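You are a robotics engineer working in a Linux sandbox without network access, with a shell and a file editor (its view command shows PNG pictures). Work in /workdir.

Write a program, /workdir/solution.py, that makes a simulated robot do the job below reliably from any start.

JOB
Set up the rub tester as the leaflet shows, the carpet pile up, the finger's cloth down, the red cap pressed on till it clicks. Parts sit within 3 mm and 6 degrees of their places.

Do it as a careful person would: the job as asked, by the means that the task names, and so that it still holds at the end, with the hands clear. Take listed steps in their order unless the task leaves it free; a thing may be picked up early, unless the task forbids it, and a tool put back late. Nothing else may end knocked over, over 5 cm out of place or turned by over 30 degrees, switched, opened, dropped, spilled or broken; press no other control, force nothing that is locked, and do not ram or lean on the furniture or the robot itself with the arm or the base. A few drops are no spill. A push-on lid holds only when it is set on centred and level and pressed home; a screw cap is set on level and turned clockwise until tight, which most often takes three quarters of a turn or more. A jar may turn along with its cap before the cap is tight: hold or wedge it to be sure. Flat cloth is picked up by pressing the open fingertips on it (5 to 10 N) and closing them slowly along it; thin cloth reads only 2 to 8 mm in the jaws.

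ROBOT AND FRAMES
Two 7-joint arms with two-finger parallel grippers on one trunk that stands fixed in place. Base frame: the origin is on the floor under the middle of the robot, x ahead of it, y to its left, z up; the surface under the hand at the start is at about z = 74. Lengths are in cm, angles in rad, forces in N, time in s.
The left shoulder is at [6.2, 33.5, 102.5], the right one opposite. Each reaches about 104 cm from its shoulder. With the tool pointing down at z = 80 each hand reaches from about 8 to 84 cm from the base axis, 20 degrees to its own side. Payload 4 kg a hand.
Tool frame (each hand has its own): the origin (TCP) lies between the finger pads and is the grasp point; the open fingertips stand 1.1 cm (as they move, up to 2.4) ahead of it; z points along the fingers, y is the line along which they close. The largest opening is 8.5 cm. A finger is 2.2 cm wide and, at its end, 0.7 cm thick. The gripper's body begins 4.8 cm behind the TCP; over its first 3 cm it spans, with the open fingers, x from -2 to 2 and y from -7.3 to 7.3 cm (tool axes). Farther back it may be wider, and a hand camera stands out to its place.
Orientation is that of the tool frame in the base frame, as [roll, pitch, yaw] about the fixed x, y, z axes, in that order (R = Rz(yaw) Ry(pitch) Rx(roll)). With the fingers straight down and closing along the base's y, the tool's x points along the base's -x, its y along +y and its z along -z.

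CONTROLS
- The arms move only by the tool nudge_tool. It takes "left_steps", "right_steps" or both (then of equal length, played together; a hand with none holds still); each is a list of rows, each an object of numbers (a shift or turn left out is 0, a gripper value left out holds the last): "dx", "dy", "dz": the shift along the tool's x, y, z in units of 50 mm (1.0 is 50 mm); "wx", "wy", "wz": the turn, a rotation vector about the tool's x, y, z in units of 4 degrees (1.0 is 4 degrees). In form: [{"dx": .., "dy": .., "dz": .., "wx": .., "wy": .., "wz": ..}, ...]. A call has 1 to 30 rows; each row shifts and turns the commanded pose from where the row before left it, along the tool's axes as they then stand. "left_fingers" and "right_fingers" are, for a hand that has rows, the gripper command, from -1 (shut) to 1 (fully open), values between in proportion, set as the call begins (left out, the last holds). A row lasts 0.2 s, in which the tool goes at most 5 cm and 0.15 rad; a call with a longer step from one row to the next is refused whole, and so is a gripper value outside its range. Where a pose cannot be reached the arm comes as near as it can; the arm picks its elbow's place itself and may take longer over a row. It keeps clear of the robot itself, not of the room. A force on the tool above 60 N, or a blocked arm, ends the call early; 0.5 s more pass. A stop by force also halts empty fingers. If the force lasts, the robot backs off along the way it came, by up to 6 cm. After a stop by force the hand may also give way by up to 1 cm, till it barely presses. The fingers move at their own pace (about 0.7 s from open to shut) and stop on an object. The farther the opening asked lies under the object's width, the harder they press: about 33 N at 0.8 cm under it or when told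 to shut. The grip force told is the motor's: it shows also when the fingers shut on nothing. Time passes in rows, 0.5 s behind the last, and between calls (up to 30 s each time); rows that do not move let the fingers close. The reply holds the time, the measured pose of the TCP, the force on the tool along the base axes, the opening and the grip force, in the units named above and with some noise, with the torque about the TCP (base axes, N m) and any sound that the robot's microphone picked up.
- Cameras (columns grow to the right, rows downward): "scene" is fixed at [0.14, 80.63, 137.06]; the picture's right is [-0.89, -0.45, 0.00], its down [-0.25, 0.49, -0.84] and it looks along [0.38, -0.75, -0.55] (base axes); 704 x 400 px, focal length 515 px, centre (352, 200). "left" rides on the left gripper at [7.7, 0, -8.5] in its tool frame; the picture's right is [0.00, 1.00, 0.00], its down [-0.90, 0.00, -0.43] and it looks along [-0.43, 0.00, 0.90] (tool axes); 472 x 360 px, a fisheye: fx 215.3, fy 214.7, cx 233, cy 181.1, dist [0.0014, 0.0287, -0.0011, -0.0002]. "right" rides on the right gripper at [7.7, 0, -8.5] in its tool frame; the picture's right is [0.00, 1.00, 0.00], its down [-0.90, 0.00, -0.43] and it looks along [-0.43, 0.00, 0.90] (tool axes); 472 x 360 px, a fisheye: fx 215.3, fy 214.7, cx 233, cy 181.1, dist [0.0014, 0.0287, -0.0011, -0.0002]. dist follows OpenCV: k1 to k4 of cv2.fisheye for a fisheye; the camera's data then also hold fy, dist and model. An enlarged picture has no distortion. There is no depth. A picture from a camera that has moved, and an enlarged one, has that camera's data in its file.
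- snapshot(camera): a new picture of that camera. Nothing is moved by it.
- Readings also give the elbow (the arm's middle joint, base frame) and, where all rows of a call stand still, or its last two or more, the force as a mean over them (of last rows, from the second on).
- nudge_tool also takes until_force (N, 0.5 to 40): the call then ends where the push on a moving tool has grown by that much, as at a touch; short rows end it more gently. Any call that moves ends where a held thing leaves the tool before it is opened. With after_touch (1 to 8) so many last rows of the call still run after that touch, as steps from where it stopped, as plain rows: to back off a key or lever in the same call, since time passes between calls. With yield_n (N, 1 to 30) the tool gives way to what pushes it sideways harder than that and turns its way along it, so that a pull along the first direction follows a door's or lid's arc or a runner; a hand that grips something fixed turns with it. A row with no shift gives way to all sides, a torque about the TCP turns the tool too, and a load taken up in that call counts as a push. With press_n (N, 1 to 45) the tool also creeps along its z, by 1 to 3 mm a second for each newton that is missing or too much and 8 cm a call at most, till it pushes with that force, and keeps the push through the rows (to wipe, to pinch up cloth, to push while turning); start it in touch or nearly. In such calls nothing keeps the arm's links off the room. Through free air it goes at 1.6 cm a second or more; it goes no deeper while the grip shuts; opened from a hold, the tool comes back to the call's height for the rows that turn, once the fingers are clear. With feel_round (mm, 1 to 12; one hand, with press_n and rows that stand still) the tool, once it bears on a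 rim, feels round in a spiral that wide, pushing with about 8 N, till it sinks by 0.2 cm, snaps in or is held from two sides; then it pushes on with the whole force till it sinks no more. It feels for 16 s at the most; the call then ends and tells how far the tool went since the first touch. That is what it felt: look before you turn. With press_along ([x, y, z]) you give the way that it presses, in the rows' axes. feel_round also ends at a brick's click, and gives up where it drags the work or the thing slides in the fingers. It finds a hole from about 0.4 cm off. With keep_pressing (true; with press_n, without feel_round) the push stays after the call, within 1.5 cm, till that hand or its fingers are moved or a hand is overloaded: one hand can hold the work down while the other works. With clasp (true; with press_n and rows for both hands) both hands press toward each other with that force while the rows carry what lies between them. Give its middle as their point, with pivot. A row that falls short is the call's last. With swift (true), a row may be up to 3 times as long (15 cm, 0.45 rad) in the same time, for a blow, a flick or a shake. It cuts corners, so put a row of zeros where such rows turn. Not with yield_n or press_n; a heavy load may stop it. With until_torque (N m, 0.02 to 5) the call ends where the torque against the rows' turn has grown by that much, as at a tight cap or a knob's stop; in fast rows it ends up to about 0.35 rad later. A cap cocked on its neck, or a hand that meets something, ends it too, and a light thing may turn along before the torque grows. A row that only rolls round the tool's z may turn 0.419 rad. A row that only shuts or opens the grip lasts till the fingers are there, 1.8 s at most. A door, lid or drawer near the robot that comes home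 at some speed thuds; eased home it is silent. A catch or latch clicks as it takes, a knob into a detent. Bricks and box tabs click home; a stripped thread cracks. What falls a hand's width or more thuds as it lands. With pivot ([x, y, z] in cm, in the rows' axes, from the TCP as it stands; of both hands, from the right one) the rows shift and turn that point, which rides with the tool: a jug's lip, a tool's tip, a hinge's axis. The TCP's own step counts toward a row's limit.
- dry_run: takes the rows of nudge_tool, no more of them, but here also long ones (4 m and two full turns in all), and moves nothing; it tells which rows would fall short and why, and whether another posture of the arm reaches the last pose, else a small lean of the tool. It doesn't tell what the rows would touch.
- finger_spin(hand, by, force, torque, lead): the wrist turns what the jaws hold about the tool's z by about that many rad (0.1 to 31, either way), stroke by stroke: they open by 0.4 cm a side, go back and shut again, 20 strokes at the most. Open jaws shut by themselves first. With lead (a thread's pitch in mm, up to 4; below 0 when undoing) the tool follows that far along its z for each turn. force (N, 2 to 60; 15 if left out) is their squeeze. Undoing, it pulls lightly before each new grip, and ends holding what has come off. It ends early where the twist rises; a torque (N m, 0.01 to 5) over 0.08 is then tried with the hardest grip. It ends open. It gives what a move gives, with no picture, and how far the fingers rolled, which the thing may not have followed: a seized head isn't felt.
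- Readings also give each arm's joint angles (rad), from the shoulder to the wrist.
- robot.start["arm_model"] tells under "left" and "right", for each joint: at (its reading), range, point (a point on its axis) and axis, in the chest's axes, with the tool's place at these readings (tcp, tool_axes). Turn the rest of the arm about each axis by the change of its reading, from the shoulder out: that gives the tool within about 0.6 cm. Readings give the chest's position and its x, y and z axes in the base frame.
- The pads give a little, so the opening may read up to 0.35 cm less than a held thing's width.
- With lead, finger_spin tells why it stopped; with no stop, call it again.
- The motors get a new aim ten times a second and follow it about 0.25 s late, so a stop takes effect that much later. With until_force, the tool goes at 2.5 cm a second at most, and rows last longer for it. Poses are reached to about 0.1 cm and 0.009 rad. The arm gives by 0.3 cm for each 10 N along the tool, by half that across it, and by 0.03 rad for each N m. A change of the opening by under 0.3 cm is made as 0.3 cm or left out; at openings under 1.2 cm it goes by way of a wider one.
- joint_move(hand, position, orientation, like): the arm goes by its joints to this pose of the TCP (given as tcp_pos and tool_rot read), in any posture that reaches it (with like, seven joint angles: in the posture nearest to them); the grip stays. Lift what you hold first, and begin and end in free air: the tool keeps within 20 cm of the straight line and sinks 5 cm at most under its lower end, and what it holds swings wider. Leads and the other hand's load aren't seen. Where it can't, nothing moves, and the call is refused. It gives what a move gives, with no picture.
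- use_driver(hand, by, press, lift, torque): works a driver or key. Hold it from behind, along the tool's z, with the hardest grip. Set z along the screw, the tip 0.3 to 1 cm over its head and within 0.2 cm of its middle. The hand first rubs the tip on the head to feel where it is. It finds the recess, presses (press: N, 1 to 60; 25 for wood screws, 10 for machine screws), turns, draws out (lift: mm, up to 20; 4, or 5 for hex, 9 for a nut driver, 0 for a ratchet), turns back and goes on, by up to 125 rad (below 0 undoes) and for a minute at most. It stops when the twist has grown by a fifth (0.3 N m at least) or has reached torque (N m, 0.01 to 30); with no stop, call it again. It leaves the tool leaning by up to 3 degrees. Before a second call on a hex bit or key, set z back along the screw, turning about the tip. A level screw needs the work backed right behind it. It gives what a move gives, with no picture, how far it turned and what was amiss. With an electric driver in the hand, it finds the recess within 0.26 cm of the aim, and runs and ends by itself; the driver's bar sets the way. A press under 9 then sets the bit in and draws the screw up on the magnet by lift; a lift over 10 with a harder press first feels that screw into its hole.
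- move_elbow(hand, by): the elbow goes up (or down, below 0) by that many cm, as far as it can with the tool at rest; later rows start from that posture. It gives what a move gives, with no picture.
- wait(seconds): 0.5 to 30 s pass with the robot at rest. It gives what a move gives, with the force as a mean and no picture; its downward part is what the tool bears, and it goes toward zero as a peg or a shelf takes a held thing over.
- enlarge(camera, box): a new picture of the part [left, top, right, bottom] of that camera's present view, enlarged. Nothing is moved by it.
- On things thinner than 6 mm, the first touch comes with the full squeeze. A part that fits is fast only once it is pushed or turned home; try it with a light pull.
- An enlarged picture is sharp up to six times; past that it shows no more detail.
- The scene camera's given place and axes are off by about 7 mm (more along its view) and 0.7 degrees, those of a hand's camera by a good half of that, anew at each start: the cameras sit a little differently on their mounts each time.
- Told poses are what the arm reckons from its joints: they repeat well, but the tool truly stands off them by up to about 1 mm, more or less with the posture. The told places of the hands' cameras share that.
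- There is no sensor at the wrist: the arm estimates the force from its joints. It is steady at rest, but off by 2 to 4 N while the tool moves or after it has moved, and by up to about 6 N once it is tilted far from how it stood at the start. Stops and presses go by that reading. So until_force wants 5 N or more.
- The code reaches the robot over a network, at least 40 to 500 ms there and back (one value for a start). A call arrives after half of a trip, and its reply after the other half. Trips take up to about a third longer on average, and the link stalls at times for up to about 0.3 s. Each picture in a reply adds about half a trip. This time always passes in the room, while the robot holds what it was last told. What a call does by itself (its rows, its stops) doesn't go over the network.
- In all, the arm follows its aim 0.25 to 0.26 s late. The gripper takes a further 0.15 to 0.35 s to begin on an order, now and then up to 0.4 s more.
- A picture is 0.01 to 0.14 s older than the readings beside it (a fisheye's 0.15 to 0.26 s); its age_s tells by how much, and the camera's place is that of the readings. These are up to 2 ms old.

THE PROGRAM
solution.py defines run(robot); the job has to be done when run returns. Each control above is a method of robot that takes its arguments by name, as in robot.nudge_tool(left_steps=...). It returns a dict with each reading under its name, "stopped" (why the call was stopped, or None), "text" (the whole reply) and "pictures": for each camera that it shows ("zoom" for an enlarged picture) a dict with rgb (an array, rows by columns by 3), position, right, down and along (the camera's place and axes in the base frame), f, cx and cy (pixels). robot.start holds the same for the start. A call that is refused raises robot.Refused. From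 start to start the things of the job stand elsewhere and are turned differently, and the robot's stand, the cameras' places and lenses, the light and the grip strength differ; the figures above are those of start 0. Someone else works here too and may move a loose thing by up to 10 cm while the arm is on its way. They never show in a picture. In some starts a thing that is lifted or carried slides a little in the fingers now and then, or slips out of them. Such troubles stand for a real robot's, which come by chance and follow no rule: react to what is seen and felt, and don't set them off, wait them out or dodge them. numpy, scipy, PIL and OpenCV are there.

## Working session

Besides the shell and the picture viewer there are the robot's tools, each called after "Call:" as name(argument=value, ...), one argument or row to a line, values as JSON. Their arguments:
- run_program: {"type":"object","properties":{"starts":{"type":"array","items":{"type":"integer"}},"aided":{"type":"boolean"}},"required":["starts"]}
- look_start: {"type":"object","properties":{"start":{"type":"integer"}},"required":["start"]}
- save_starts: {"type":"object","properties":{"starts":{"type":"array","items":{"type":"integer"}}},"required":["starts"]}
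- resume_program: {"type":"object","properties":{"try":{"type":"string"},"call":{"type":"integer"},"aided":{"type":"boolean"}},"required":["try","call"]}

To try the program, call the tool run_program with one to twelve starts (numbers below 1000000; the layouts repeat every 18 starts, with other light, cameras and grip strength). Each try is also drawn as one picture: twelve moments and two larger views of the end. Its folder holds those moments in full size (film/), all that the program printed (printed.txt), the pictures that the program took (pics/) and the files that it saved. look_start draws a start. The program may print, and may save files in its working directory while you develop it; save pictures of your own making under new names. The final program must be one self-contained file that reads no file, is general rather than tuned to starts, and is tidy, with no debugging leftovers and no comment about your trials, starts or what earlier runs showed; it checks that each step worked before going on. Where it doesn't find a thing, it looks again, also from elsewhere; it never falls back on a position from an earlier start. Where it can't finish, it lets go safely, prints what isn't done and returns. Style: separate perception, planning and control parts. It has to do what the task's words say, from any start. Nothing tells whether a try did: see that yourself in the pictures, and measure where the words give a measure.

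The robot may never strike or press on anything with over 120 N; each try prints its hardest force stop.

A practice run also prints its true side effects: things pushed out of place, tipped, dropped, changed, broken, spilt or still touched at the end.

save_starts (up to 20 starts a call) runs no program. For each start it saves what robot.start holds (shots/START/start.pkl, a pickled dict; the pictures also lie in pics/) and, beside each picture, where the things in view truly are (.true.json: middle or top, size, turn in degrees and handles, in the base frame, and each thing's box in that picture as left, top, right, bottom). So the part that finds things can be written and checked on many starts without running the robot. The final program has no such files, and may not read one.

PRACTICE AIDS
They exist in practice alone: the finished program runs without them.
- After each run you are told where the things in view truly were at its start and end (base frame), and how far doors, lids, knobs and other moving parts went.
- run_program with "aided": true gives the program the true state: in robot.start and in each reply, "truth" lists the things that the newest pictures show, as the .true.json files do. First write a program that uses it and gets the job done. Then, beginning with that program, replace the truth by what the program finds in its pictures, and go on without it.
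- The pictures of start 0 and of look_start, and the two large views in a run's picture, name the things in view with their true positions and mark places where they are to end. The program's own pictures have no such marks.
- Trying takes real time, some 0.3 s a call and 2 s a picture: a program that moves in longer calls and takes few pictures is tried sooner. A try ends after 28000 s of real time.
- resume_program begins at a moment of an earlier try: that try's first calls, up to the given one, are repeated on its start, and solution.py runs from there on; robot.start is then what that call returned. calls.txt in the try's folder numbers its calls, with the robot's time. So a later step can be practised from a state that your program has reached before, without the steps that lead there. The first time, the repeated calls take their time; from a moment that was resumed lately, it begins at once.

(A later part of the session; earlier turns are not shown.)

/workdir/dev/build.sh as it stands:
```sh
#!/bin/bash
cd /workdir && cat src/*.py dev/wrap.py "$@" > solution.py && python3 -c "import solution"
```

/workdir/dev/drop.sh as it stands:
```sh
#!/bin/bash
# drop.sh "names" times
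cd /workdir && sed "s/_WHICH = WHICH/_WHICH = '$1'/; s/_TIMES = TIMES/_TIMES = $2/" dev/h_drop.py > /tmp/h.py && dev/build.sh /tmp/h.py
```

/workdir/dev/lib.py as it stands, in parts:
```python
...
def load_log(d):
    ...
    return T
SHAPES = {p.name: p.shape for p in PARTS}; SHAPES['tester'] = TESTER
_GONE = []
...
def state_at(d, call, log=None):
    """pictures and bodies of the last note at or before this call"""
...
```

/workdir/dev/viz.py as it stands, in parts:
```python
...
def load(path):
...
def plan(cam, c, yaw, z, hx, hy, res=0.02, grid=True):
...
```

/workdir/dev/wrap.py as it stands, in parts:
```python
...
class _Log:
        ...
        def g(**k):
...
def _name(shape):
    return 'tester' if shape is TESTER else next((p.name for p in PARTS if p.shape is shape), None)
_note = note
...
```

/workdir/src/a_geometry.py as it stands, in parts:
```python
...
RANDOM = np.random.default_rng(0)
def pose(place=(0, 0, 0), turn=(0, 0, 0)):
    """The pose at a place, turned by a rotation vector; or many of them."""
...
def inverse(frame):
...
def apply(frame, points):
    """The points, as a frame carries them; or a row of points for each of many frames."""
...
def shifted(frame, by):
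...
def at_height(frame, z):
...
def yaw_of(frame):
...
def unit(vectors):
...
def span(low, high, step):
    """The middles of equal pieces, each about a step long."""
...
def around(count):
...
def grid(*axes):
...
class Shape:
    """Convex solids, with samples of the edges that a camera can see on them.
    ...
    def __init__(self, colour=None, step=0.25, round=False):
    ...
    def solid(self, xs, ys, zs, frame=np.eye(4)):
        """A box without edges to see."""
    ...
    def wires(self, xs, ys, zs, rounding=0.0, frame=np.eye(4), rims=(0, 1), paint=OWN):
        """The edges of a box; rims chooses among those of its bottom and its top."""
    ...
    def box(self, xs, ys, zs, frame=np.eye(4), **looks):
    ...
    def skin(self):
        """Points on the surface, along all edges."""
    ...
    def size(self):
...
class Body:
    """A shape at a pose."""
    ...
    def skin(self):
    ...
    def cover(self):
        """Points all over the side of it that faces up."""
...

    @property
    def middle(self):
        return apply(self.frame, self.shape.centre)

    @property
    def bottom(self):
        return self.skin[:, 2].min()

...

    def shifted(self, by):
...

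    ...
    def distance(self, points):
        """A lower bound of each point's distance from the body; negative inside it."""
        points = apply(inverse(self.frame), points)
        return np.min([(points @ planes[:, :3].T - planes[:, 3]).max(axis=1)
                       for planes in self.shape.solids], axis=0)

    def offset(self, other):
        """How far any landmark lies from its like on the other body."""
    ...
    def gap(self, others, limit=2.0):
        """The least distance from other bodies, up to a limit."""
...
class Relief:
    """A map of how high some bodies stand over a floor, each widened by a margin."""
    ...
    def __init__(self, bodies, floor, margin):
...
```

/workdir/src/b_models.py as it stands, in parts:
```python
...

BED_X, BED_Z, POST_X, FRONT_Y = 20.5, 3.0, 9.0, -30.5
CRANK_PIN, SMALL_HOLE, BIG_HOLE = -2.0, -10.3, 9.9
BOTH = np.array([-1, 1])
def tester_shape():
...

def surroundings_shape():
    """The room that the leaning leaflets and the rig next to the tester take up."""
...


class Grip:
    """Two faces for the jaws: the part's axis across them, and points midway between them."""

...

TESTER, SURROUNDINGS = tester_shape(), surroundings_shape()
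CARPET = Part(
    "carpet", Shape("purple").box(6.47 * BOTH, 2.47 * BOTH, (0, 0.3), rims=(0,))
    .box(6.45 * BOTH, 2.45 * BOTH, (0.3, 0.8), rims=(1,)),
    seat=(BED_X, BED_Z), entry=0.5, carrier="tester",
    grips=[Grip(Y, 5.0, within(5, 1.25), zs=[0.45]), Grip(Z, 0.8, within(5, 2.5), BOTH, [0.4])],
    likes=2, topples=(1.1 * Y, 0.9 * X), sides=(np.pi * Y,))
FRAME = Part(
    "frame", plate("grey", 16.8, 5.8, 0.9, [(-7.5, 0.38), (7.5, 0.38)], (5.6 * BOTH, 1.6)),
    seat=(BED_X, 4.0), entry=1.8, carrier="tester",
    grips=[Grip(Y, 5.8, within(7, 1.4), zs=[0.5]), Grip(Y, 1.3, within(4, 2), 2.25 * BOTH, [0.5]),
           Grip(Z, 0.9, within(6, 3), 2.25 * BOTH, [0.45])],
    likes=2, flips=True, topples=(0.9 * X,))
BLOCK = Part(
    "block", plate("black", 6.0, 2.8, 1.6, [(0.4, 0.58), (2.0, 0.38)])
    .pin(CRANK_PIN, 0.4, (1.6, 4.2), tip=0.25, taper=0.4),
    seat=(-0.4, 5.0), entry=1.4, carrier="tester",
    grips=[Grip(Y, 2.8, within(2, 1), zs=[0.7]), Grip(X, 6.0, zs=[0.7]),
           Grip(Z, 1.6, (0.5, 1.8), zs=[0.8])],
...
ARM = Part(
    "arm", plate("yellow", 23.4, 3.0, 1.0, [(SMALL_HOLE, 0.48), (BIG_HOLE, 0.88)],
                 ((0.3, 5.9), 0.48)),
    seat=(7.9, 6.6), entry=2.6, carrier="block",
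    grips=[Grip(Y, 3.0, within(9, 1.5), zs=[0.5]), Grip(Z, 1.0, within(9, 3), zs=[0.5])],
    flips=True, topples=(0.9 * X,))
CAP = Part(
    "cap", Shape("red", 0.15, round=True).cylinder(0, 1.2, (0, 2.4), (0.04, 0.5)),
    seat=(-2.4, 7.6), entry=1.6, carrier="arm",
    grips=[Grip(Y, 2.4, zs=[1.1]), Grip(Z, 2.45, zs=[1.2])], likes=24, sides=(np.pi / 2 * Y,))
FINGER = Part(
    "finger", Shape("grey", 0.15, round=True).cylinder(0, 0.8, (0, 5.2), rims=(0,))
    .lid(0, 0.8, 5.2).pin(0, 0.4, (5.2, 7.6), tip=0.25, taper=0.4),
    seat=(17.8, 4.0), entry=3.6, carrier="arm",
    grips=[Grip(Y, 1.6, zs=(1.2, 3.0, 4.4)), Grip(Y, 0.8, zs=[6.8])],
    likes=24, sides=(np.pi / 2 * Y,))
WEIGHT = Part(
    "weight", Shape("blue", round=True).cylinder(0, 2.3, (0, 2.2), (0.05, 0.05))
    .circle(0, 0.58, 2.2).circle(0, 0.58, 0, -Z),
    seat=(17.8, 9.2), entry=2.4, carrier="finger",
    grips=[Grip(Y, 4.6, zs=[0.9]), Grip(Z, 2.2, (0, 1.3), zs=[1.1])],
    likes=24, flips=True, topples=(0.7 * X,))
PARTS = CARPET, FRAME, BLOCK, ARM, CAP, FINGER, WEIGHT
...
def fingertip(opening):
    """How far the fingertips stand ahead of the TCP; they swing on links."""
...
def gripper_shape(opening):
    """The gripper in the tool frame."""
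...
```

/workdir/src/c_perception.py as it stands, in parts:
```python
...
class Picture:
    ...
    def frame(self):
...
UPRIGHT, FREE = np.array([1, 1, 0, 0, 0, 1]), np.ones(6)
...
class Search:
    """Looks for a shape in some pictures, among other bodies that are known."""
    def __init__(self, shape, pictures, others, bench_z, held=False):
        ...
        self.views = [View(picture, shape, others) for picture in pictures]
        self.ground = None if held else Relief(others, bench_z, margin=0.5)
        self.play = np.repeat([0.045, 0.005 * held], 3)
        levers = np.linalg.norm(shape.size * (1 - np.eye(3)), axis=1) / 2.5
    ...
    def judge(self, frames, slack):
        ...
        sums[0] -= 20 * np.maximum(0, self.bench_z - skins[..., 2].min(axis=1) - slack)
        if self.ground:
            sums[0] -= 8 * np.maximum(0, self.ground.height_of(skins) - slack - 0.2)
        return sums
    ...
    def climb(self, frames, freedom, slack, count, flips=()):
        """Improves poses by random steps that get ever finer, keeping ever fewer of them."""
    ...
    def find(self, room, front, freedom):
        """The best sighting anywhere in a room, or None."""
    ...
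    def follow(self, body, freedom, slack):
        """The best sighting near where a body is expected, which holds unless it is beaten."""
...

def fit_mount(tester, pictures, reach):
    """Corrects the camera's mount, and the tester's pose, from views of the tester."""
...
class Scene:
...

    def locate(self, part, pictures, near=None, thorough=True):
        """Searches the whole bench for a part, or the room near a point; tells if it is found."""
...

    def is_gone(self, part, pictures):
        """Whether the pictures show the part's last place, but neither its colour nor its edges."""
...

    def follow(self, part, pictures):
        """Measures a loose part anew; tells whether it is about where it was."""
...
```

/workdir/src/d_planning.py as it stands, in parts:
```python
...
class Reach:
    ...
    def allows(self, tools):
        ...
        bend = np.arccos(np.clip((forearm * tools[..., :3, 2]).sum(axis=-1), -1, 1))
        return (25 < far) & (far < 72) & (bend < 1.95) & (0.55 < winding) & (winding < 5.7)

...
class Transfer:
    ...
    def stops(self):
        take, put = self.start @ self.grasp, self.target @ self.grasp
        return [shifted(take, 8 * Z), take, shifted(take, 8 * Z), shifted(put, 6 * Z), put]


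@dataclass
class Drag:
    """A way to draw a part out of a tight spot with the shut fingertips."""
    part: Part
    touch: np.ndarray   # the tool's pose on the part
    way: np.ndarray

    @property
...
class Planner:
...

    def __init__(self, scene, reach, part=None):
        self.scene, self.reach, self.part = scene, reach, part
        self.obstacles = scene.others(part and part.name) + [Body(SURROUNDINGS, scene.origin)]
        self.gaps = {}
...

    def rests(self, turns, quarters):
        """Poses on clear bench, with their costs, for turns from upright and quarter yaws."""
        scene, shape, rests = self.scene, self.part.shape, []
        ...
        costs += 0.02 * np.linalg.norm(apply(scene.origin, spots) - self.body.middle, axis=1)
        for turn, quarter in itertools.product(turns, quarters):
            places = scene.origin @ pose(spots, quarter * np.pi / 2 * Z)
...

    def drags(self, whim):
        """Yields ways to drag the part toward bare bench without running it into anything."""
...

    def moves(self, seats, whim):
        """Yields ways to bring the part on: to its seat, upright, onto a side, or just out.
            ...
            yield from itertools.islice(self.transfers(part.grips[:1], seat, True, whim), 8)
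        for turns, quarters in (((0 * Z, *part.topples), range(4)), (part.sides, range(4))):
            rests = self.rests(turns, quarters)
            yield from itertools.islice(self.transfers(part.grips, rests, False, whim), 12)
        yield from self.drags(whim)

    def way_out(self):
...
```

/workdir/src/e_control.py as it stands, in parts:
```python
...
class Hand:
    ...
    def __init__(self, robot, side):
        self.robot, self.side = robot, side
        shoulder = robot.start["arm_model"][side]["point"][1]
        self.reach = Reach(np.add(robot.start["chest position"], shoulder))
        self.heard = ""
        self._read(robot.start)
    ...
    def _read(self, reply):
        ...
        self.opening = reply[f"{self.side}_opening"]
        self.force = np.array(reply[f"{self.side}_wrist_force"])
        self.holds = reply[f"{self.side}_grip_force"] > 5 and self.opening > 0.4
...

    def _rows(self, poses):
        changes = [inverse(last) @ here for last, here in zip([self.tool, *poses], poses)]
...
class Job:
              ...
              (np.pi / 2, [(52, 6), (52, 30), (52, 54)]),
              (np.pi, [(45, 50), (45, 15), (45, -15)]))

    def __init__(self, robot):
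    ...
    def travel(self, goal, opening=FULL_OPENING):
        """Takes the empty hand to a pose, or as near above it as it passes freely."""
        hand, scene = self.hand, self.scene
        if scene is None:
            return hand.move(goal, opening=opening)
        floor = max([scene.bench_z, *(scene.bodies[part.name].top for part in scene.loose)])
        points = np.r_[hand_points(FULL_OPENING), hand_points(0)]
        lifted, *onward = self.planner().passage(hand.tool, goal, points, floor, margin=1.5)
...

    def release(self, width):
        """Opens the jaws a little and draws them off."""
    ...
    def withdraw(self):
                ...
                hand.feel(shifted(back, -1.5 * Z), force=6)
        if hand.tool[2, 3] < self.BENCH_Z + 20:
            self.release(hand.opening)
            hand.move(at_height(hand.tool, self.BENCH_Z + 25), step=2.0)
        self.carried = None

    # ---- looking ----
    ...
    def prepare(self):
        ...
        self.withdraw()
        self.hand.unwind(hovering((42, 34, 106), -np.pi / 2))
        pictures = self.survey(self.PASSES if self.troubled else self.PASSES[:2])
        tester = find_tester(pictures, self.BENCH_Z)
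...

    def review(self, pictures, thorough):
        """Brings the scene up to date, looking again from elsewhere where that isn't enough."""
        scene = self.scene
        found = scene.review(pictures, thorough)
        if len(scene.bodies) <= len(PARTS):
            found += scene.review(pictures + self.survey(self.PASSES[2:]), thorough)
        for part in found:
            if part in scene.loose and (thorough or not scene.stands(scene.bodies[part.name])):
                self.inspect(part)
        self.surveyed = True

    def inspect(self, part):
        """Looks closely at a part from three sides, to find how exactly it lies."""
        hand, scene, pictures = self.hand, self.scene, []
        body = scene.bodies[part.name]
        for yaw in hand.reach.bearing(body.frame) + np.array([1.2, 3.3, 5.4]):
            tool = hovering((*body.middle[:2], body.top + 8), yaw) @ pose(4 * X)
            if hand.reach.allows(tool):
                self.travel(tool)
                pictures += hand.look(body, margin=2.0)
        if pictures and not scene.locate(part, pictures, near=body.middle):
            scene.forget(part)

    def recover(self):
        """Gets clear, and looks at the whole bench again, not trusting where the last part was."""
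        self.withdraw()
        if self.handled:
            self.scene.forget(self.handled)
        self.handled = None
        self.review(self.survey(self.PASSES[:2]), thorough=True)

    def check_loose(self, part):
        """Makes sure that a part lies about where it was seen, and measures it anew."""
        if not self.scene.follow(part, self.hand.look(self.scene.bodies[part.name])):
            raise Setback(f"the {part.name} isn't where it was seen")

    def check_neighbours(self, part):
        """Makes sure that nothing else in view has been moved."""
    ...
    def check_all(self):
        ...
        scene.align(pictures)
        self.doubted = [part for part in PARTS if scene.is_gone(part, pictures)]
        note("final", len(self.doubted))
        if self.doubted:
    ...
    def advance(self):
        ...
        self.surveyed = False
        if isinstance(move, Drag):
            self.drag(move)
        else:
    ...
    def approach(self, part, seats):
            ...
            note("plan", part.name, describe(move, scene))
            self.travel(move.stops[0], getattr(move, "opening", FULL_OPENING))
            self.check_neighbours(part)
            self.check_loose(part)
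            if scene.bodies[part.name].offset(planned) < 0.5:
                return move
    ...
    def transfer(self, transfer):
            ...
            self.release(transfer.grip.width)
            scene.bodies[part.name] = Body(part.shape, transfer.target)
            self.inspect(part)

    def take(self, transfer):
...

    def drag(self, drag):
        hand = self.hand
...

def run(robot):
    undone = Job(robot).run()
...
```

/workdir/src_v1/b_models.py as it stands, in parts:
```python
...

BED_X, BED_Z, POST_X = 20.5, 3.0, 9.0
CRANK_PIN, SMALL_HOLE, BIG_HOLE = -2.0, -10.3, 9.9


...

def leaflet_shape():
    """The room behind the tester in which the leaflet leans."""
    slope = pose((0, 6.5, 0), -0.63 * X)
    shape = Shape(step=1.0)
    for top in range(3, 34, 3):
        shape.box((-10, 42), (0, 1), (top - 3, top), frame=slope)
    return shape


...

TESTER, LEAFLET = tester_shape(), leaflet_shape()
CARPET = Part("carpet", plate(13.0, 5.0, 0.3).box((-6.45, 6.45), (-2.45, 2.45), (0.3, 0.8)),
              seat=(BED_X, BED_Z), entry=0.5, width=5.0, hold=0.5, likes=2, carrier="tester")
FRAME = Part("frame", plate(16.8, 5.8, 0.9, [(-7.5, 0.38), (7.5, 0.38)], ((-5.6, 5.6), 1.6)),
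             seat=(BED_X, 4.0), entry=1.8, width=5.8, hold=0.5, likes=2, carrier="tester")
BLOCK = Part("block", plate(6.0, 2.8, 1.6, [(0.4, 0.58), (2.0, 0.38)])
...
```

```bash
cd /workdir && python3 - <<'EOF'
def rep(a,b,n=1):
    global s
    assert s.count(a)==n, (a, s.count(a))
    s=s.replace(a,b)
p='src/b_models.py'; s=open(p).read()
a=s.index('def surroundings_shape'); b=s.index('class Grip')
s=s[:a]+'''def leaflet_shape():
    """A propped A3 board. Its frame lies in the middle of its foot, with y toward its back."""
    slope = pose(turn=-0.47 * X)
    shape = Shape("grey", step=0.8).wires(21 * BOTH, (0, 0.1), (0, 29.7), frame=slope)
    return shape.solid(21 * BOTH, (0, 0.1), (0, 29.7), slope).solid(16 * BOTH, (0, 8), (0, 29), slope)


'''+s[b:]
rep('''TESTER, SURROUNDINGS = tester_shape(), surroundings_shape()
''','''TESTER, LEAFLET = tester_shape(), leaflet_shape()
# The room that the other rig on the bench takes up, in the tester's frame.
RIG = (Shape(step=1.0).box((RIG_X, 90), (FRONT_Y, 6.5), (0, 3)).box((RIG_X, 90), (-17, 9), (0, 12))
       .box((RIG_X, 90), (3, 30), (0, 27)))
''')
rep('''BED_X, BED_Z, POST_X, FRONT_Y = 20.5, 3.0, 9.0, -30.5
''','''BED_X, BED_Z, POST_X = 20.5, 3.0, 9.0
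FRONT_Y, RIG_X = -30.5, 49.0
''')
open(p,'w').write(s)
p='src/d_planning.py'; s=open(p).read()
rep('SURROUNDINGS','RIG')
open(p,'w').write(s)
p='src/c_perception.py'; s=open(p).read()
rep('''def fit_mount(tester, pictures, reach):''','''def find_leaflet(tester, pictures):
    """The leaflet, which stands somewhere behind the tester; or None."""
    search = Search(LEAFLET, pictures, [tester], tester.frame[2, 3])
    x, y, yaw = grid(span(-5, 40, 2), span(5, 27, 1.2), within(0.45, 0.09)).reshape(-1, 3).T
    frames = tester.frame @ pose(np.c_[x, y, 0 * x], yaw[:, None] * Z)
    sighting = search.sighting(search.climb(frames, UPRIGHT, 1.2, 16)[0], UPRIGHT)
    note("leaflet", sighting.support, sighting.score, sighting.shown, apply(sighting.body.frame, 9.4 * Y), np.degrees(yaw_of(sighting.body.frame)))
    return sighting.body if sighting.quality > 0.4 else None


def fit_mount(tester, pictures, reach):''')
open(p,'w').write(s)
EOF
cat > dev/t24.py <<'EOF'
exec(open('/workdir/dev/lib.py').read())
import time
for r in sys.argv[1:]:
    d='/workdir/runs/'+r; log=load_log(d)
    f=[f for f in pickle.load(open(d+'/fits.pkl','rb')) if f['what'].startswith('locate')][0]
    pics,bodies=state_at(d,f['call'],log)
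    def note(*a): print(r, *[np.round(x,2) for x in a[1:]], end=' ')
    t=time.time(); find_leaflet(bodies['tester'],pics); print(f'{time.time()-t:.0f}s',flush=True)
EOF
python3 dev/t24.py 018_start48 018_start49 018_start50 018_start51 018_start52 018_start53 018_start54 018_start55 & python3 dev/t24.py 017_start3 017_start41 017_start42 017_start43 017_start44 017_start45 017_start46 017_start47 > /tmp/o; wait; cat /tmp/o
```

```text
018_start48 0.95 165.87 271.2 [74.27  7.86 73.98] -104.65 3s
018_start49 0.98 128.35 261.6 [83.68 23.8  74.03] -95.72 3s
018_start50 0.98 172.74 250.4 [85.32 15.32 74.05] -96.38 2s
018_start51 0.95 157.33 252.8 [88.12 22.94 74.16] -83.1 2s
018_start52 0.92 107.85 227.2 [92.38 11.09 74.  ] -79.8 3s
018_start53 0.96 196.95 283.2 [76.68 18.48 74.03] -88.09 3s
018_start54 0.93 182.84 289.6 [72.31 10.13 73.96] -94.09 2s
018_start55 0.98 179.06 259.2 [81.5  17.3  73.93] -89.66 2s
017_start3 0.94 217.34 276.0 [79.56 21.73 74.02] -83.71 2s
017_start41 0.94 120.62 208.8 [88.62  7.83 74.03] -90.37 3s
017_start42 0.98 173.21 229.6 [91.96  7.45 74.04] -97.63 3s
017_start43 1.0 153.73 243.2 [90.02 16.32 74.07] -86.33 2s
017_start44 0.95 156.64 242.4 [79.82  4.28 74.01] -109.38 3s
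017_start45 0.98 167.39 216.8 [88.33  8.89 74.03] -88.46 3s
017_start46 0.95 147.48 281.6 [77.23 10.24 74.  ] -94.47 3s
017_start47 0.96 100.9 242.4 [91.27 16.29 73.97] -91.47 3s
```

```bash
cd /workdir && python3 - <<'EOF'
def rep(a,b,n=1):
    global s
    assert s.count(a)==n, (a, s.count(a))
    s=s.replace(a,b)
p='src/a_geometry.py'; s=open(p).read()
rep('''planes[:, 3]).max(axis=1)
                       for planes''','''planes[:, 3]).max(axis=-1)
                       for planes''')
open(p,'w').write(s)

p='src/c_perception.py'; s=open(p).read()
rep('''        self.ground = None if held else Relief(others, bench_z, margin=0.5)
''','''        self.walls = [body for body in others if body.shape is LEAFLET]
        self.ground = None if held else Relief(set(others) - set(self.walls), bench_z, margin=0.5)
''')
rep('''        if self.ground:
''','''        for wall in self.walls:
            sums[0] += 20 * np.minimum(0, wall.distance(skins).min(axis=1) + slack)
        if self.ground:
''')
rep('''    """The leaflet, which stands somewhere behind the tester; or None."""''','''    """The leaflet; where it isn't made out, all the room behind the tester is left to it."""''')
rep('''    return sighting.body if sighting.quality > 0.4 else None


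def fit_mount''','''    if sighting.quality > 0.4:
        return sighting.body
    return Body(LEAFLET, tester.frame @ pose((15, 6, 0)))


def fit_mount''')
a=s.index('    def locate(self'); b=s.index('    def is_gone(')
s=s[:a]+'''    def locate(self, part, pictures, room, thorough=True, least=0.4):
        """Searches a room for a part, and tells whether it is found."""
        search, front = self.search(part, pictures), apply(self.origin, FRONT_Y * Y)[0]
        room = room[self.bodies["leaflet"].distance(room) > 0.6]
        heights = (room[:, 2] - self.bench_z) / part.shape.size[2]
        sightings = [search.find(room[(heights > 0) & (heights < 1)], front, UPRIGHT)]
        if thorough or not sightings[0] or sightings[0].quality < 0.6:
            sightings += [search.sighting(self.seat_of(part).frame, UPRIGHT),
                          search.find(room[heights > 0], front, FREE)]
        note("locate", part.name, *[s and f"{s.support:.2f} {s.score:.0f}/{s.shown:.0f}" for s in sightings])
        sightings = [s for s in sightings if s and s.quality > least]
        if sightings:
            merits = np.array([s.score * s.support for s in sightings])
            nearly_best = merits >= merits.max() - 0.07 * abs(merits.max())
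            self.keep(part, sightings[nearly_best.argmax()].body)
            note("   at", apply(inverse(self.origin), self.bodies[part.name].middle), (inverse(self.origin) @ self.bodies[part.name].frame)[:3, 2])
        return bool(sightings)

    def locate_anywhere(self, part, pictures, thorough=True, but=()):
        """Searches the whole bench, but for the surroundings of some points."""
        room = grid(span(-28, RIG_X, 0.5), span(FRONT_Y, 20, 0.5), span(0, 12, 0.6))
        room = apply(self.origin, room.reshape(-1, 3))
        for point in but:
            room = room[np.linalg.norm(room - point, axis=1) > 4]
        return self.locate(part, pictures, room, thorough)

    def locate_near(self, part, pictures, point):
        room = grid(*[within(part.shape.size.max() / 2 + 2, 0.4)] * 3).reshape(-1, 3)
        return self.locate(part, pictures, point + room, least=0.5)

'''+s[b:]
a=s.index('    def review(self'); b=s.index('    def follow(self, part')
s=s[:a]+'''    def review(self, pictures, thorough):
        """Brings all up to date from views of the whole bench; returns the parts that it sought."""
        self.bodies["leaflet"] = find_leaflet(self.bodies["tester"], pictures)
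        plainest_last, sought = (ARM, CAP, WEIGHT, CARPET, FRAME, BLOCK, FINGER), []
        for part in sorted(plainest_last, key=lambda part: part.name in self.bodies):
            if part.name not in self.bodies or self.is_gone(part, pictures):
                sought.append(part)
                self.forget(part)
                self.locate_anywhere(part, pictures, thorough)
        return sought

'''+s[b:]
open(p,'w').write(s)

p='src/d_planning.py'; s=open(p).read()
rep('(25 < far)','(28 < far)')
rep('''        return [shifted(take, 8 * Z), take, shifted(take, 8 * Z), shifted(put, 6 * Z), put]
''','''        return [shifted(take, 8 * Z), take, shifted(take, 8 * Z), shifted(put, 6 * Z), put,
                put @ pose(-4 * Z)]
''')
rep('''    def __init__(self, scene, reach, part=None):
        self.scene, self.reach, self.part = scene, reach, part
''','''    def __init__(self, scene, reach, part=None, frame=None):
        """A frame puts the part somewhere else than where it is, to plan ahead from there."""
        self.scene, self.reach, self.part = scene, reach, part
        self.body = part and (scene.bodies[part.name] if frame is None else Body(part.shape, frame))
''')
rep('''    @property
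    def body(self):
        return self.scene.bodies[self.part.name]

''','')
rep('''    def rests(self, turns, quarters):
        """Poses on clear bench, with their costs, for turns from upright and quarter yaws."""''','''    def rests(self, turns):
        """Poses on clear bench, with their costs, for these turns from upright."""''')
rep('itertools.product(turns, quarters)','itertools.product(turns, range(4))')
rep('''        for turns, quarters in (((0 * Z, *part.topples), range(4)), (part.sides, range(4))):
            rests = self.rests(turns, quarters)
            yield from itertools.islice(self.transfers(part.grips, rests, False, whim), 12)
        yield from self.drags(whim)
''','''        yield from itertools.islice(self.ways_upright(whim), 12)
        sides = self.rests(part.sides)
        ahead = [(frame, cost) for frame, cost in sides
                 if any(Planner(self.scene, self.reach, part, frame).ways_upright(0))]
        for rests in (ahead, sides):
            yield from itertools.islice(self.transfers(part.grips, rests, False, whim), 12)
        yield from self.drags(whim)
''')
rep('''    def drags(self, whim):''','''    def ways_upright(self, whim):
        return self.transfers(self.part.grips, self.rests((0 * Z, *self.part.topples)), False, whim)

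    def drags(self, whim):''')
open(p,'w').write(s)

p='src/e_control.py'; s=open(p).read()
rep('''        self.reach = Reach(np.add(robot.start["chest position"], shoulder))
''','''        self.reach = Reach(np.add(robot.start["chest position"], model["point"][1]))
        self.limits = np.array(model["range"])
''')
rep('''        shoulder = robot.start["arm_model"][side]["point"][1]
''','''        model = robot.start["arm_model"][side]
''')
rep('''        self.force = np''','''        self.joints = np.array(reply[f"{self.side}_joint angles"])
        self.force = np''')
rep('''    def _rows(self, poses):''','''    @property
    def twisted(self):
        """Whether the wrist has flipped over, or a joint is near its end."""
        return (self.joints[5] < 0 or abs(self.joints[4]) > 1.8
                or np.abs(self.limits - self.joints[:, None]).min() < 0.05)

    def _rows(self, poses):''')
rep('''              (np.pi, [(45, 50), (45, 15), (45, -15)]))
''','''              (np.pi, [(56, 48), (56, 22), (54, -4)]))
    HOME = hovering((42, 34, 106), -np.pi / 2)
''')
rep('''        self.hand.unwind(hovering((42, 34, 106), -np.pi / 2))
''','''        self.hand.unwind(self.HOME)
''')
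rep('''        hand, scene = self.hand, self.scene
        if scene is None:
            return hand.move''','''        hand, scene = self.hand, self.scene
        if hand.twisted:
            self.untwist()
        if scene is None:
            return hand.move''')
rep('''    def release(self, width):''','''    def untwist(self):
        """Brings the arm back into its usual posture, high up and away from the leaflet."""
        hand, (x, _, z) = self.hand, self.HOME[:3, 3]
        above = at_height(hand.tool, z)
        with contextlib.suppress(Setback):
            hand.move(above, shifted(above, min(0, x - above[0, 3]) * X), step=2.0)
        note("untwist", hand.tool[:3, 3], hand.joints)
        hand.unwind(self.HOME)

    def release(self, width):''')
rep('''        if hand.tool[2, 3] < self.BENCH_Z + 20:
            self.release(hand.opening)
            hand.move(at_height(hand.tool, self.BENCH_Z + 25), step=2.0)
''','''        if hand.tool[2, 3] < self.BENCH_Z + 20:
            with contextlib.suppress(Setback):
                self.release(hand.opening)
                hand.move(at_height(hand.tool, self.BENCH_Z + 25), step=2.0)
''')
a=s.index('    def review(self'); b=s.index('    def recover(self')
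s=s[:a]+'''    def review(self, pictures, thorough):
        """Brings the scene up to date, looking closer where these pictures aren't enough."""
        scene = self.scene
        for part in scene.review(pictures, thorough):
            if thorough or not (part.name in scene.bodies and scene.stands(scene.bodies[part.name])):
                self.track_down(part, pictures)
        self.surveyed = True

    def track_down(self, part, pictures):
        """Looks closely where a part seems to be, then at its seat, then for it from elsewhere."""
        scene, refuted = self.scene, []
        for attempt in range(3):
            if attempt:
                scene.locate_anywhere(part, pictures, but=refuted)
            if seeming := scene.bodies.get(part.name):
                if self.inspect(part, seeming):
                    return
                refuted.append(seeming.middle)
            if not attempt:
                if self.inspect(part, scene.seat_of(part)):
                    return
                pictures = pictures + self.survey(self.PASSES[2:])

    def inspect(self, part, body):
        """Looks closely from three sides where a part may be; tells whether it is found there."""
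        hand, scene, pictures = self.hand, self.scene, []
        scene.bodies[part.name] = body
        for yaw in hand.reach.bearing(body.frame) + np.array([1.2, 3.3, 5.4]):
            tool = hovering((*body.middle[:2], body.top + 8), yaw) @ pose(4 * X)
            if hand.reach.allows(tool):
                self.travel(tool)
                pictures += hand.look(body, margin=2.0)
        if pictures and not scene.locate_near(part, pictures, body.middle):
            scene.forget(part)
        return part.name in scene.bodies

'''+s[b:]
rep('''            scene.bodies[part.name] = Body(part.shape, transfer.target)
            self.inspect(part)
''','''            if not self.inspect(part, Body(part.shape, transfer.target)):
                raise Setback(f"the {part.name} hasn't stayed where it was put")
''')
rep('''.offset(planned) < 0.5:''','''.offset(planned) < 0.5 and hand.reaches(move.stops):''')
open(p,'w').write(s)

p='dev/lib.py'; s=open(p).read()
rep("SHAPES['tester'] = TESTER","SHAPES['tester'] = TESTER; SHAPES['leaflet'] = LEAFLET")
s+='''
def scene_at(d, call, log=None):
    d = d if d.startswith('/') else '/workdir/runs/' + d
    log = log or load_log(d)
    pics, bodies = state_at(d, call, log)
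    sc = Scene(bodies['tester']); sc.bodies.update(bodies)
    if 'leaflet' not in bodies:
        f = [f for f in pickle.load(open(d+'/fits.pkl','rb')) if f['what'].startswith('locate')][0]
        sc.bodies['leaflet'] = find_leaflet(bodies['tester'], state_at(d, f['call'], log)[0])
    for p in PARTS:
        if sc.is_in_place(p): sc.fitted.add(p)
    st = log[0][2]
    return sc, Reach(np.add(st["chest position"], st["arm_model"]["left"]["point"][1])), pics
def describe(m, scene):
    o = inverse(scene.origin)
    if isinstance(m, Drag): return f'DRAG at {np.round(apply(o, m.touch[:3,3]),1)} way {np.round(o[:3,:3] @ m.way,1)}'
    lean = [round(np.degrees(np.arccos(min(1, -(e @ m.grasp)[2,2])))) for e in (m.start, m.target)]
    return f"{'seat' if m.seats else 'REST'+str(np.round(apply(o @ m.target, m.part.shape.centre),0)) + ' up %s' % np.round((o @ m.target)[:3,2],1)} grip {m.part.grips.index(m.grip)} at {np.round(m.grasp[:3,3],1)} lean {lean} open {m.opening:.1f}"
PART = {p.name: p for p in PARTS}
'''
open(p,'w').write(s)
EOF
cat > dev/plan.py <<'EOF'
# plan.py run:call:part ... : first moves offered offline
exec(open('/workdir/dev/lib.py').read())
import time
for a in sys.argv[1:]:
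    r,c,n=a.split(':'); sc,reach,_=scene_at(r,int(c)); t=time.time()
    b=sc.bodies[n]; print(a, np.round(apply(inverse(sc.origin),b.middle),1), 'up', np.round((inverse(sc.origin)@b.frame)[:3,2],2), 'gap %.2f'%b.gap(sc.others(n)))
    for m in itertools.islice(Planner(sc,reach,PART[n]).moves(True,0),int(os.environ.get('N',1))): print('   ',describe(m,sc), f'{time.time()-t:.1f}s')
EOF
python3 dev/plan.py 019_start50:117:carpet 019_start50:222:carpet 019_start50:333:carpet 019_start49:1111:weight 019_start49:114:carpet 019_start49:791:cap 019_start52:757:cap 019_start52:800:cap 019_start53:887:weight 019_start50:695:block
```

```text
019_start50:117:carpet [25.5 -2.   4.7] up [-0.06 -0.58  0.82] gap -0.02
    DRAG at [25.8 -2.4  7.6] way [ 1.2 -5.9  0. ] 2.5s
019_start50:222:carpet [25.5 -2.   4.8] up [-0.06 -0.58  0.81] gap -0.02
    DRAG at [25.4 -2.5  7.5] way [ 1.2 -5.9  0. ] 2.5s
019_start50:333:carpet [25.5 -2.1  4.5] up [-0.11 -0.59  0.8 ] gap -0.62
    REST[ 18. -17.   0.] up [0. 0. 1.] grip 0 at [-5.8  0.   2.6] lean [44, 30] open 7.2 1.7s
019_start49:1111:weight [22.  12.8  1.1] up [0. 0. 1.] gap -0.47
    REST[ 12. -15.   1.] up [0. 0. 1.] grip 0 at [-0.8  0.   2.6] lean [30, 30] open 6.8 1.1s
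019_start49:114:carpet [25.8 -9.   0.4] up [0. 0. 1.] gap 0.63
    DRAG at [25.5 -8.9  3.2] way [ 5.  -3.3  0. ] 3.8s
019_start49:791:cap [ 9.7 -7.3  1.3] up [ 0.84 -0.54  0.08] gap 0.24
    DRAG at [ 9.7 -7.3  4.9] way [-3.3 -5.   0. ] 3.6s
019_start52:757:cap [  3.3 -15.5   1.2] up [ 0.2   0.98 -0.  ] gap 2.00
    REST[  8. -15.   1.] up [-1.  0.  0.] grip 0 at [-1.9  0.   1.1] lean [0, 0] open 4.6 1.9s
019_start52:800:cap [  7.9 -17.    1.2] up [-0.02  1.   -0.01] gap 2.00
    REST[  8. -15.   1.] up [-1.  0.  0.] grip 0 at [-1.9  0.   1.1] lean [1, 0] open 4.6 2.3s
019_start53:887:weight [20.9 13.6  2.3] up [0.85 0.53 0.  ] gap -0.99
    DRAG at [21.2 13.8  7. ] way [ 5.  -3.3  0. ] 0.3s
019_start50:695:block [  1.5 -10.6   1.4] up [ 0.16 -0.99 -0.  ] gap 2.00
    REST[ 24. -21.   1.] up [ 1. -0.  0.] grip 1 at [-0.   1.4  0.7] lean [0, 0] open 8.2 7.4s
```

```bash
cd /workdir && python3 - <<'EOF'
def rep(a,b,n=1):
    global s
    assert s.count(a)==n, (a, s.count(a))
    s=s.replace(a,b)
p='src/d_planning.py'; s=open(p).read()
rep('''class Drag:
    """A way to draw a part out of a tight spot with the shut fingertips."""
    part: Part
    touch: np.ndarray   # the tool's pose on the part
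    way: np.ndarray
''','''class Slide:
    """A way to slide a part out of a tight spot with the shut fingertips."""
    touch: np.ndarray   # the tool's pose where it begins
    way: np.ndarray
    presses: bool       # whether they press on top of the part, or else push it from behind
    opening = 0.0
''')
a=s.index('    def drags(self'); b=s.index('    def moves(self')
s=s[:a]+'''    def slide_from(self, tips, way, presses):
        """The first slide from one of these places of the fingertips that touches nothing else."""
        for tip, yaw in itertools.product(tips, (-np.pi / 2, np.pi / 2, np.pi)):
            touch = hovering(tip + fingertip(0) * Z, yaw)
            if (Body(gripper_shape(0), touch).shifted(0.8 * presses * Z).gap([self.body]) > 0.1
                    and all(self.reach.allows(tool) and self.clearance(tool, 0) > 0.2
                            for tool in (shifted(touch, share * way) for share in (0, 0.5, 1, 0.2)))):
                return Slide(touch, way, presses)
        return None

    def push(self, way):
        """A push toward the part's middle, as low down as there is room for."""
        body, ahead = self.body, unit(way)
        offsets = body.cover - body.middle
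        in_line = np.abs(offsets @ np.cross(Z, ahead)) < 1
        rear = body.middle + (offsets[in_line] @ ahead).min() * ahead
        heights = np.arange(body.bottom + 0.25, body.cover[in_line, 2].max() - 0.3, 0.4)
        tips = [np.r_[(rear - back * ahead)[:2], z] for z in heights for back in (1.7, 2.7)]
        return self.slide_from(tips, way + 1.5 * ahead, presses=False)

    def drag(self, way):
        """A drag from the part's top, as near its middle as there is room for."""
        body, top = self.body, Relief([self.body], self.scene.bench_z, margin=0)
        shares = np.c_[RANDOM.uniform(-0.35, 0.35, 30), RANDOM.uniform(-0.4, 0.4, (30, 2))]
        tips = apply(body.frame, body.shape.centre + shares * body.shape.size)
        tips[:, 2] = top.tops[top.cells(tips)]
        tips = sorted(tips[tips[:, 2] > self.scene.bench_z + 0.5],
                      key=lambda tip: np.linalg.norm((tip - body.middle)[:2]))
        return self.slide_from(tips, way, presses=True)

    def slides(self, whim):
        """Yields ways to slide the part toward bare bench without running it into anything."""
        body, ways = self.body, 6 * around(16)
        least = min(0, body.gap(self.obstacles)) - 0.15
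        rooms = self.room_around(body.skin[::7, None] + ways[:, None, None])
        merits = (rooms.clip(max=4).mean(axis=1) - 0.05 * ways @ self.scene.origin[:3, 1]
                  + whim * RANDOM.random(len(ways)))
        for way in ways[np.argsort(-merits)]:
            if all(body.shifted(share * way).gap(self.obstacles) > least for share in (0.2, 0.5, 1)):
                if slide := self.push(way) or self.drag(way):
                    yield slide

'''+s[b:]
rep('yield from self.drags(whim)','yield from self.slides(whim)')
open(p,'w').write(s)

p='src/e_control.py'; s=open(p).read()
rep('''        if isinstance(move, Drag):
            self.drag(move)''','''        if isinstance(move, Slide):
            self.slide(move)''')
rep('getattr(move, "opening", FULL_OPENING)','move.opening')
a=s.index('    def drag(self'); b=s.index('def run(robot)')
s=s[:a]+'''    def slide(self, slide):
        hand = self.hand
        touched = hand.feel(shifted(slide.touch, -0.8 * slide.presses * Z), force=5, step=0.3)
        if slide.presses and touched:
            hand.play(hand.reach.line(hand.tool, shifted(hand.tool, slide.way), 0.4), press_n=6)
        elif not slide.presses:
            hand.move(shifted(hand.tool, 0.15 * touched * Z))
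            hand.feel(shifted(hand.tool, slide.way), force=10, step=0.4)
        note("dragged", hand.tool[:3, 3] - slide.touch[:3, 3], hand.force)
        hand.move(shifted(hand.tool, 8 * Z), step=1.0)
        self.recover()


'''+s[b:]
open(p,'w').write(s)
for p in ('dev/lib.py','dev/wrap.py'):
    s=open(p).read()
    s=s.replace("isinstance(m, Drag): return f'DRAG at","isinstance(m, Slide): return f'{\"DRAG\" if m.presses else \"PUSH\"} at")
    s=s.replace("return 'tester' if shape is TESTER","return 'tester' if shape is TESTER")
    open(p,'w').write(s)
EOF
N=2 python3 dev/plan.py 019_start50:117:carpet 019_start49:114:carpet 019_start49:791:cap 019_start53:887:weight
```

```text
019_start50:117:carpet [25.5 -2.   4.7] up [-0.06 -0.58  0.82] gap -0.02
    PUSH at [24.7  2.2  6.5] way [ 1.5 -7.4  0. ] 2.6s
    PUSH at [22.5  2.5  6.5] way [ 4.2 -6.2  0. ] 2.8s
019_start49:114:carpet [25.8 -9.   0.4] up [0. 0. 1.] gap 0.63
    DRAG at [25.5 -8.6  3.2] way [ 5.  -3.3  0. ] 3.8s
    DRAG at [ 25.8 -10.1   3.2] way [ 3.3 -5.   0. ] 3.9s
019_start49:791:cap [ 9.7 -7.3  1.3] up [ 0.84 -0.54  0.08] gap 0.24
    DRAG at [ 9.8 -7.3  4.9] way [-3.3 -5.   0. ] 3.7s
    DRAG at [ 9.8 -7.5  4.9] way [-1.2 -5.9  0. ] 4.0s
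019_start53:887:weight [20.9 13.6  2.3] up [0.85 0.53 0.  ] gap -0.98
    DRAG at [21.2 13.5  7. ] way [ 5.  -3.3  0. ] 0.7s
    DRAG at [20.8 13.6  7.1] way [-5.  -3.3  0. ] 0.9s
```

```bash
cd /workdir && python3 - <<'EOF'
def rep(a,b,n=1):
    global s
    assert s.count(a)==n, (a, s.count(a))
    s=s.replace(a,b)
p='src/e_control.py'; s=open(p).read()
rep('''        self.doubted = [part for part in PARTS if scene.is_gone(part, pictures)]
''','''        self.doubted = [part for part in PARTS if not scene.confirms(part, pictures)]
''')
rep('''        if self.handled:
            self.scene.forget(self.handled)
        self.handled = None
''','''        for part in [self.handled] if self.handled else self.doubted:
            self.scene.forget(part)
        self.handled = None
''')
open(p,'w').write(s)
p='src/c_perception.py'; s=open(p).read()
s+='''
    def confirms(self, part, pictures):
        """Whether a fitted part is still there and, unless others cover it, exactly in place."""
        if part in (CARPET, BLOCK, FINGER):
            return not self.is_gone(part, pictures)
        return (self.measure(part.name, pictures, (0.1, 0.1, 0.1, 0, 0, 0.02))
                and self.is_in_place(part))
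'''
open(p,'w').write(s)
p='dev/h_drop.py'; s=open(p).read()
s+='Job.MOST_TRIES = 10\n'
open(p,'w').write(s)
EOF
cat > dev/sum2.py <<'EOF'
# only the story: setbacks, odd plans, where parts were found, crashes
import sys,re,glob,os
def short(v): return '('+','.join(f'{x:g}' for x in v)+')'
for pat in sys.argv[1:]:
  for f in sorted(glob.glob(f'/workdir/runs/{pat}*/notes.txt')):
    items=[]; last=None; started=False; pend=None; seen={}
    for l in open(f):
        l=l.rstrip(); w=l.split()
        if len(w)<2 or not l.startswith('#'): items.append(l[:160]); continue
        k=w[1]; l0=re.sub(r' \{.*','',l); c=w[0]
        nums=[list(map(float,x.split())) for x in re.findall(r'\[([-0-9. ]*)\]',l0)]
        if k=='plan': started=True
        if k=='locate': last=w[2]; continue
        if k=='at':
            if started: pend=(f"{last[:3]}@{short(round(v) for v in nums[0][:2])[:-1]},{nums[0][2]:.1f})"+('' if nums[1][2]>0.995 else '^'+short(round(v,1)+0 for v in nums[1])))
            continue
        out=None
        if k=='SETBACK':
            t=re.sub(r' \[.*','',l0.split('SETBACK ')[1]); t='SLIP' if 'left the tool' in t else t.replace('DROPPED','DROP').replace('the ','')[:50]
            out=('\n  ' if t.startswith(('DROP','SLIP')) else '')+f'{c}!{t}'
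        if k in('CRASH','REFUSED'): out=l0[:200]
        if k=='untwist': out='untwist'
        if k=='cpu': out=f'\n  END {c} cpu {w[2]}'
        if k=='dragged': out='slid'+short(round(v,1) for v in nums[0])
        if k=='felt': out=f'felt {nums[0][2]}'
        if k=='plan' and not('seat' in l and 'lean [0, 0]' in l):
            m=re.search(r'lean \[(.*?)\]',l); t=re.search(r'tilt (\d+)',l); g=re.search(r'grip (\d)',l)
            out=f"{c}>{w[2][:3]} {w[3][:4]}"+(f" t{t[1]}" if t else '')+(f" g{g[1]} l{m[1].replace(', ','/')}" if m else '')
        if k=='down' and abs(nums[0][2])>=0.28: out=f'{c} down {nums[0][2]}'
        if k=='pressed' and 'snap' not in l: out=l0
        if k=='final' and w[2]!='0': out=l0
        if k=='TEXT' and not('heard' in l or 'left the tool' in l or 'would fall' in l): out=c+' '+l0.split('TEXT ')[1][:60]
        if k in('plan','SETBACK','cpu','fitted') and pend: items.append(pend); pend=None
        if out:
            key=re.sub(r'#\d+','',out); seen[key]=seen.get(key,0)+1
            if seen[key]<=3 or 'SLIP' in key: items.append(out)
    print('==',f.split('/')[-2],' '.join(items)[:int(os.environ.get('N',1800))])
EOF
dev/drop.sh "carpet frame block arm cap finger weight" 1
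```

```text
(no output)
```

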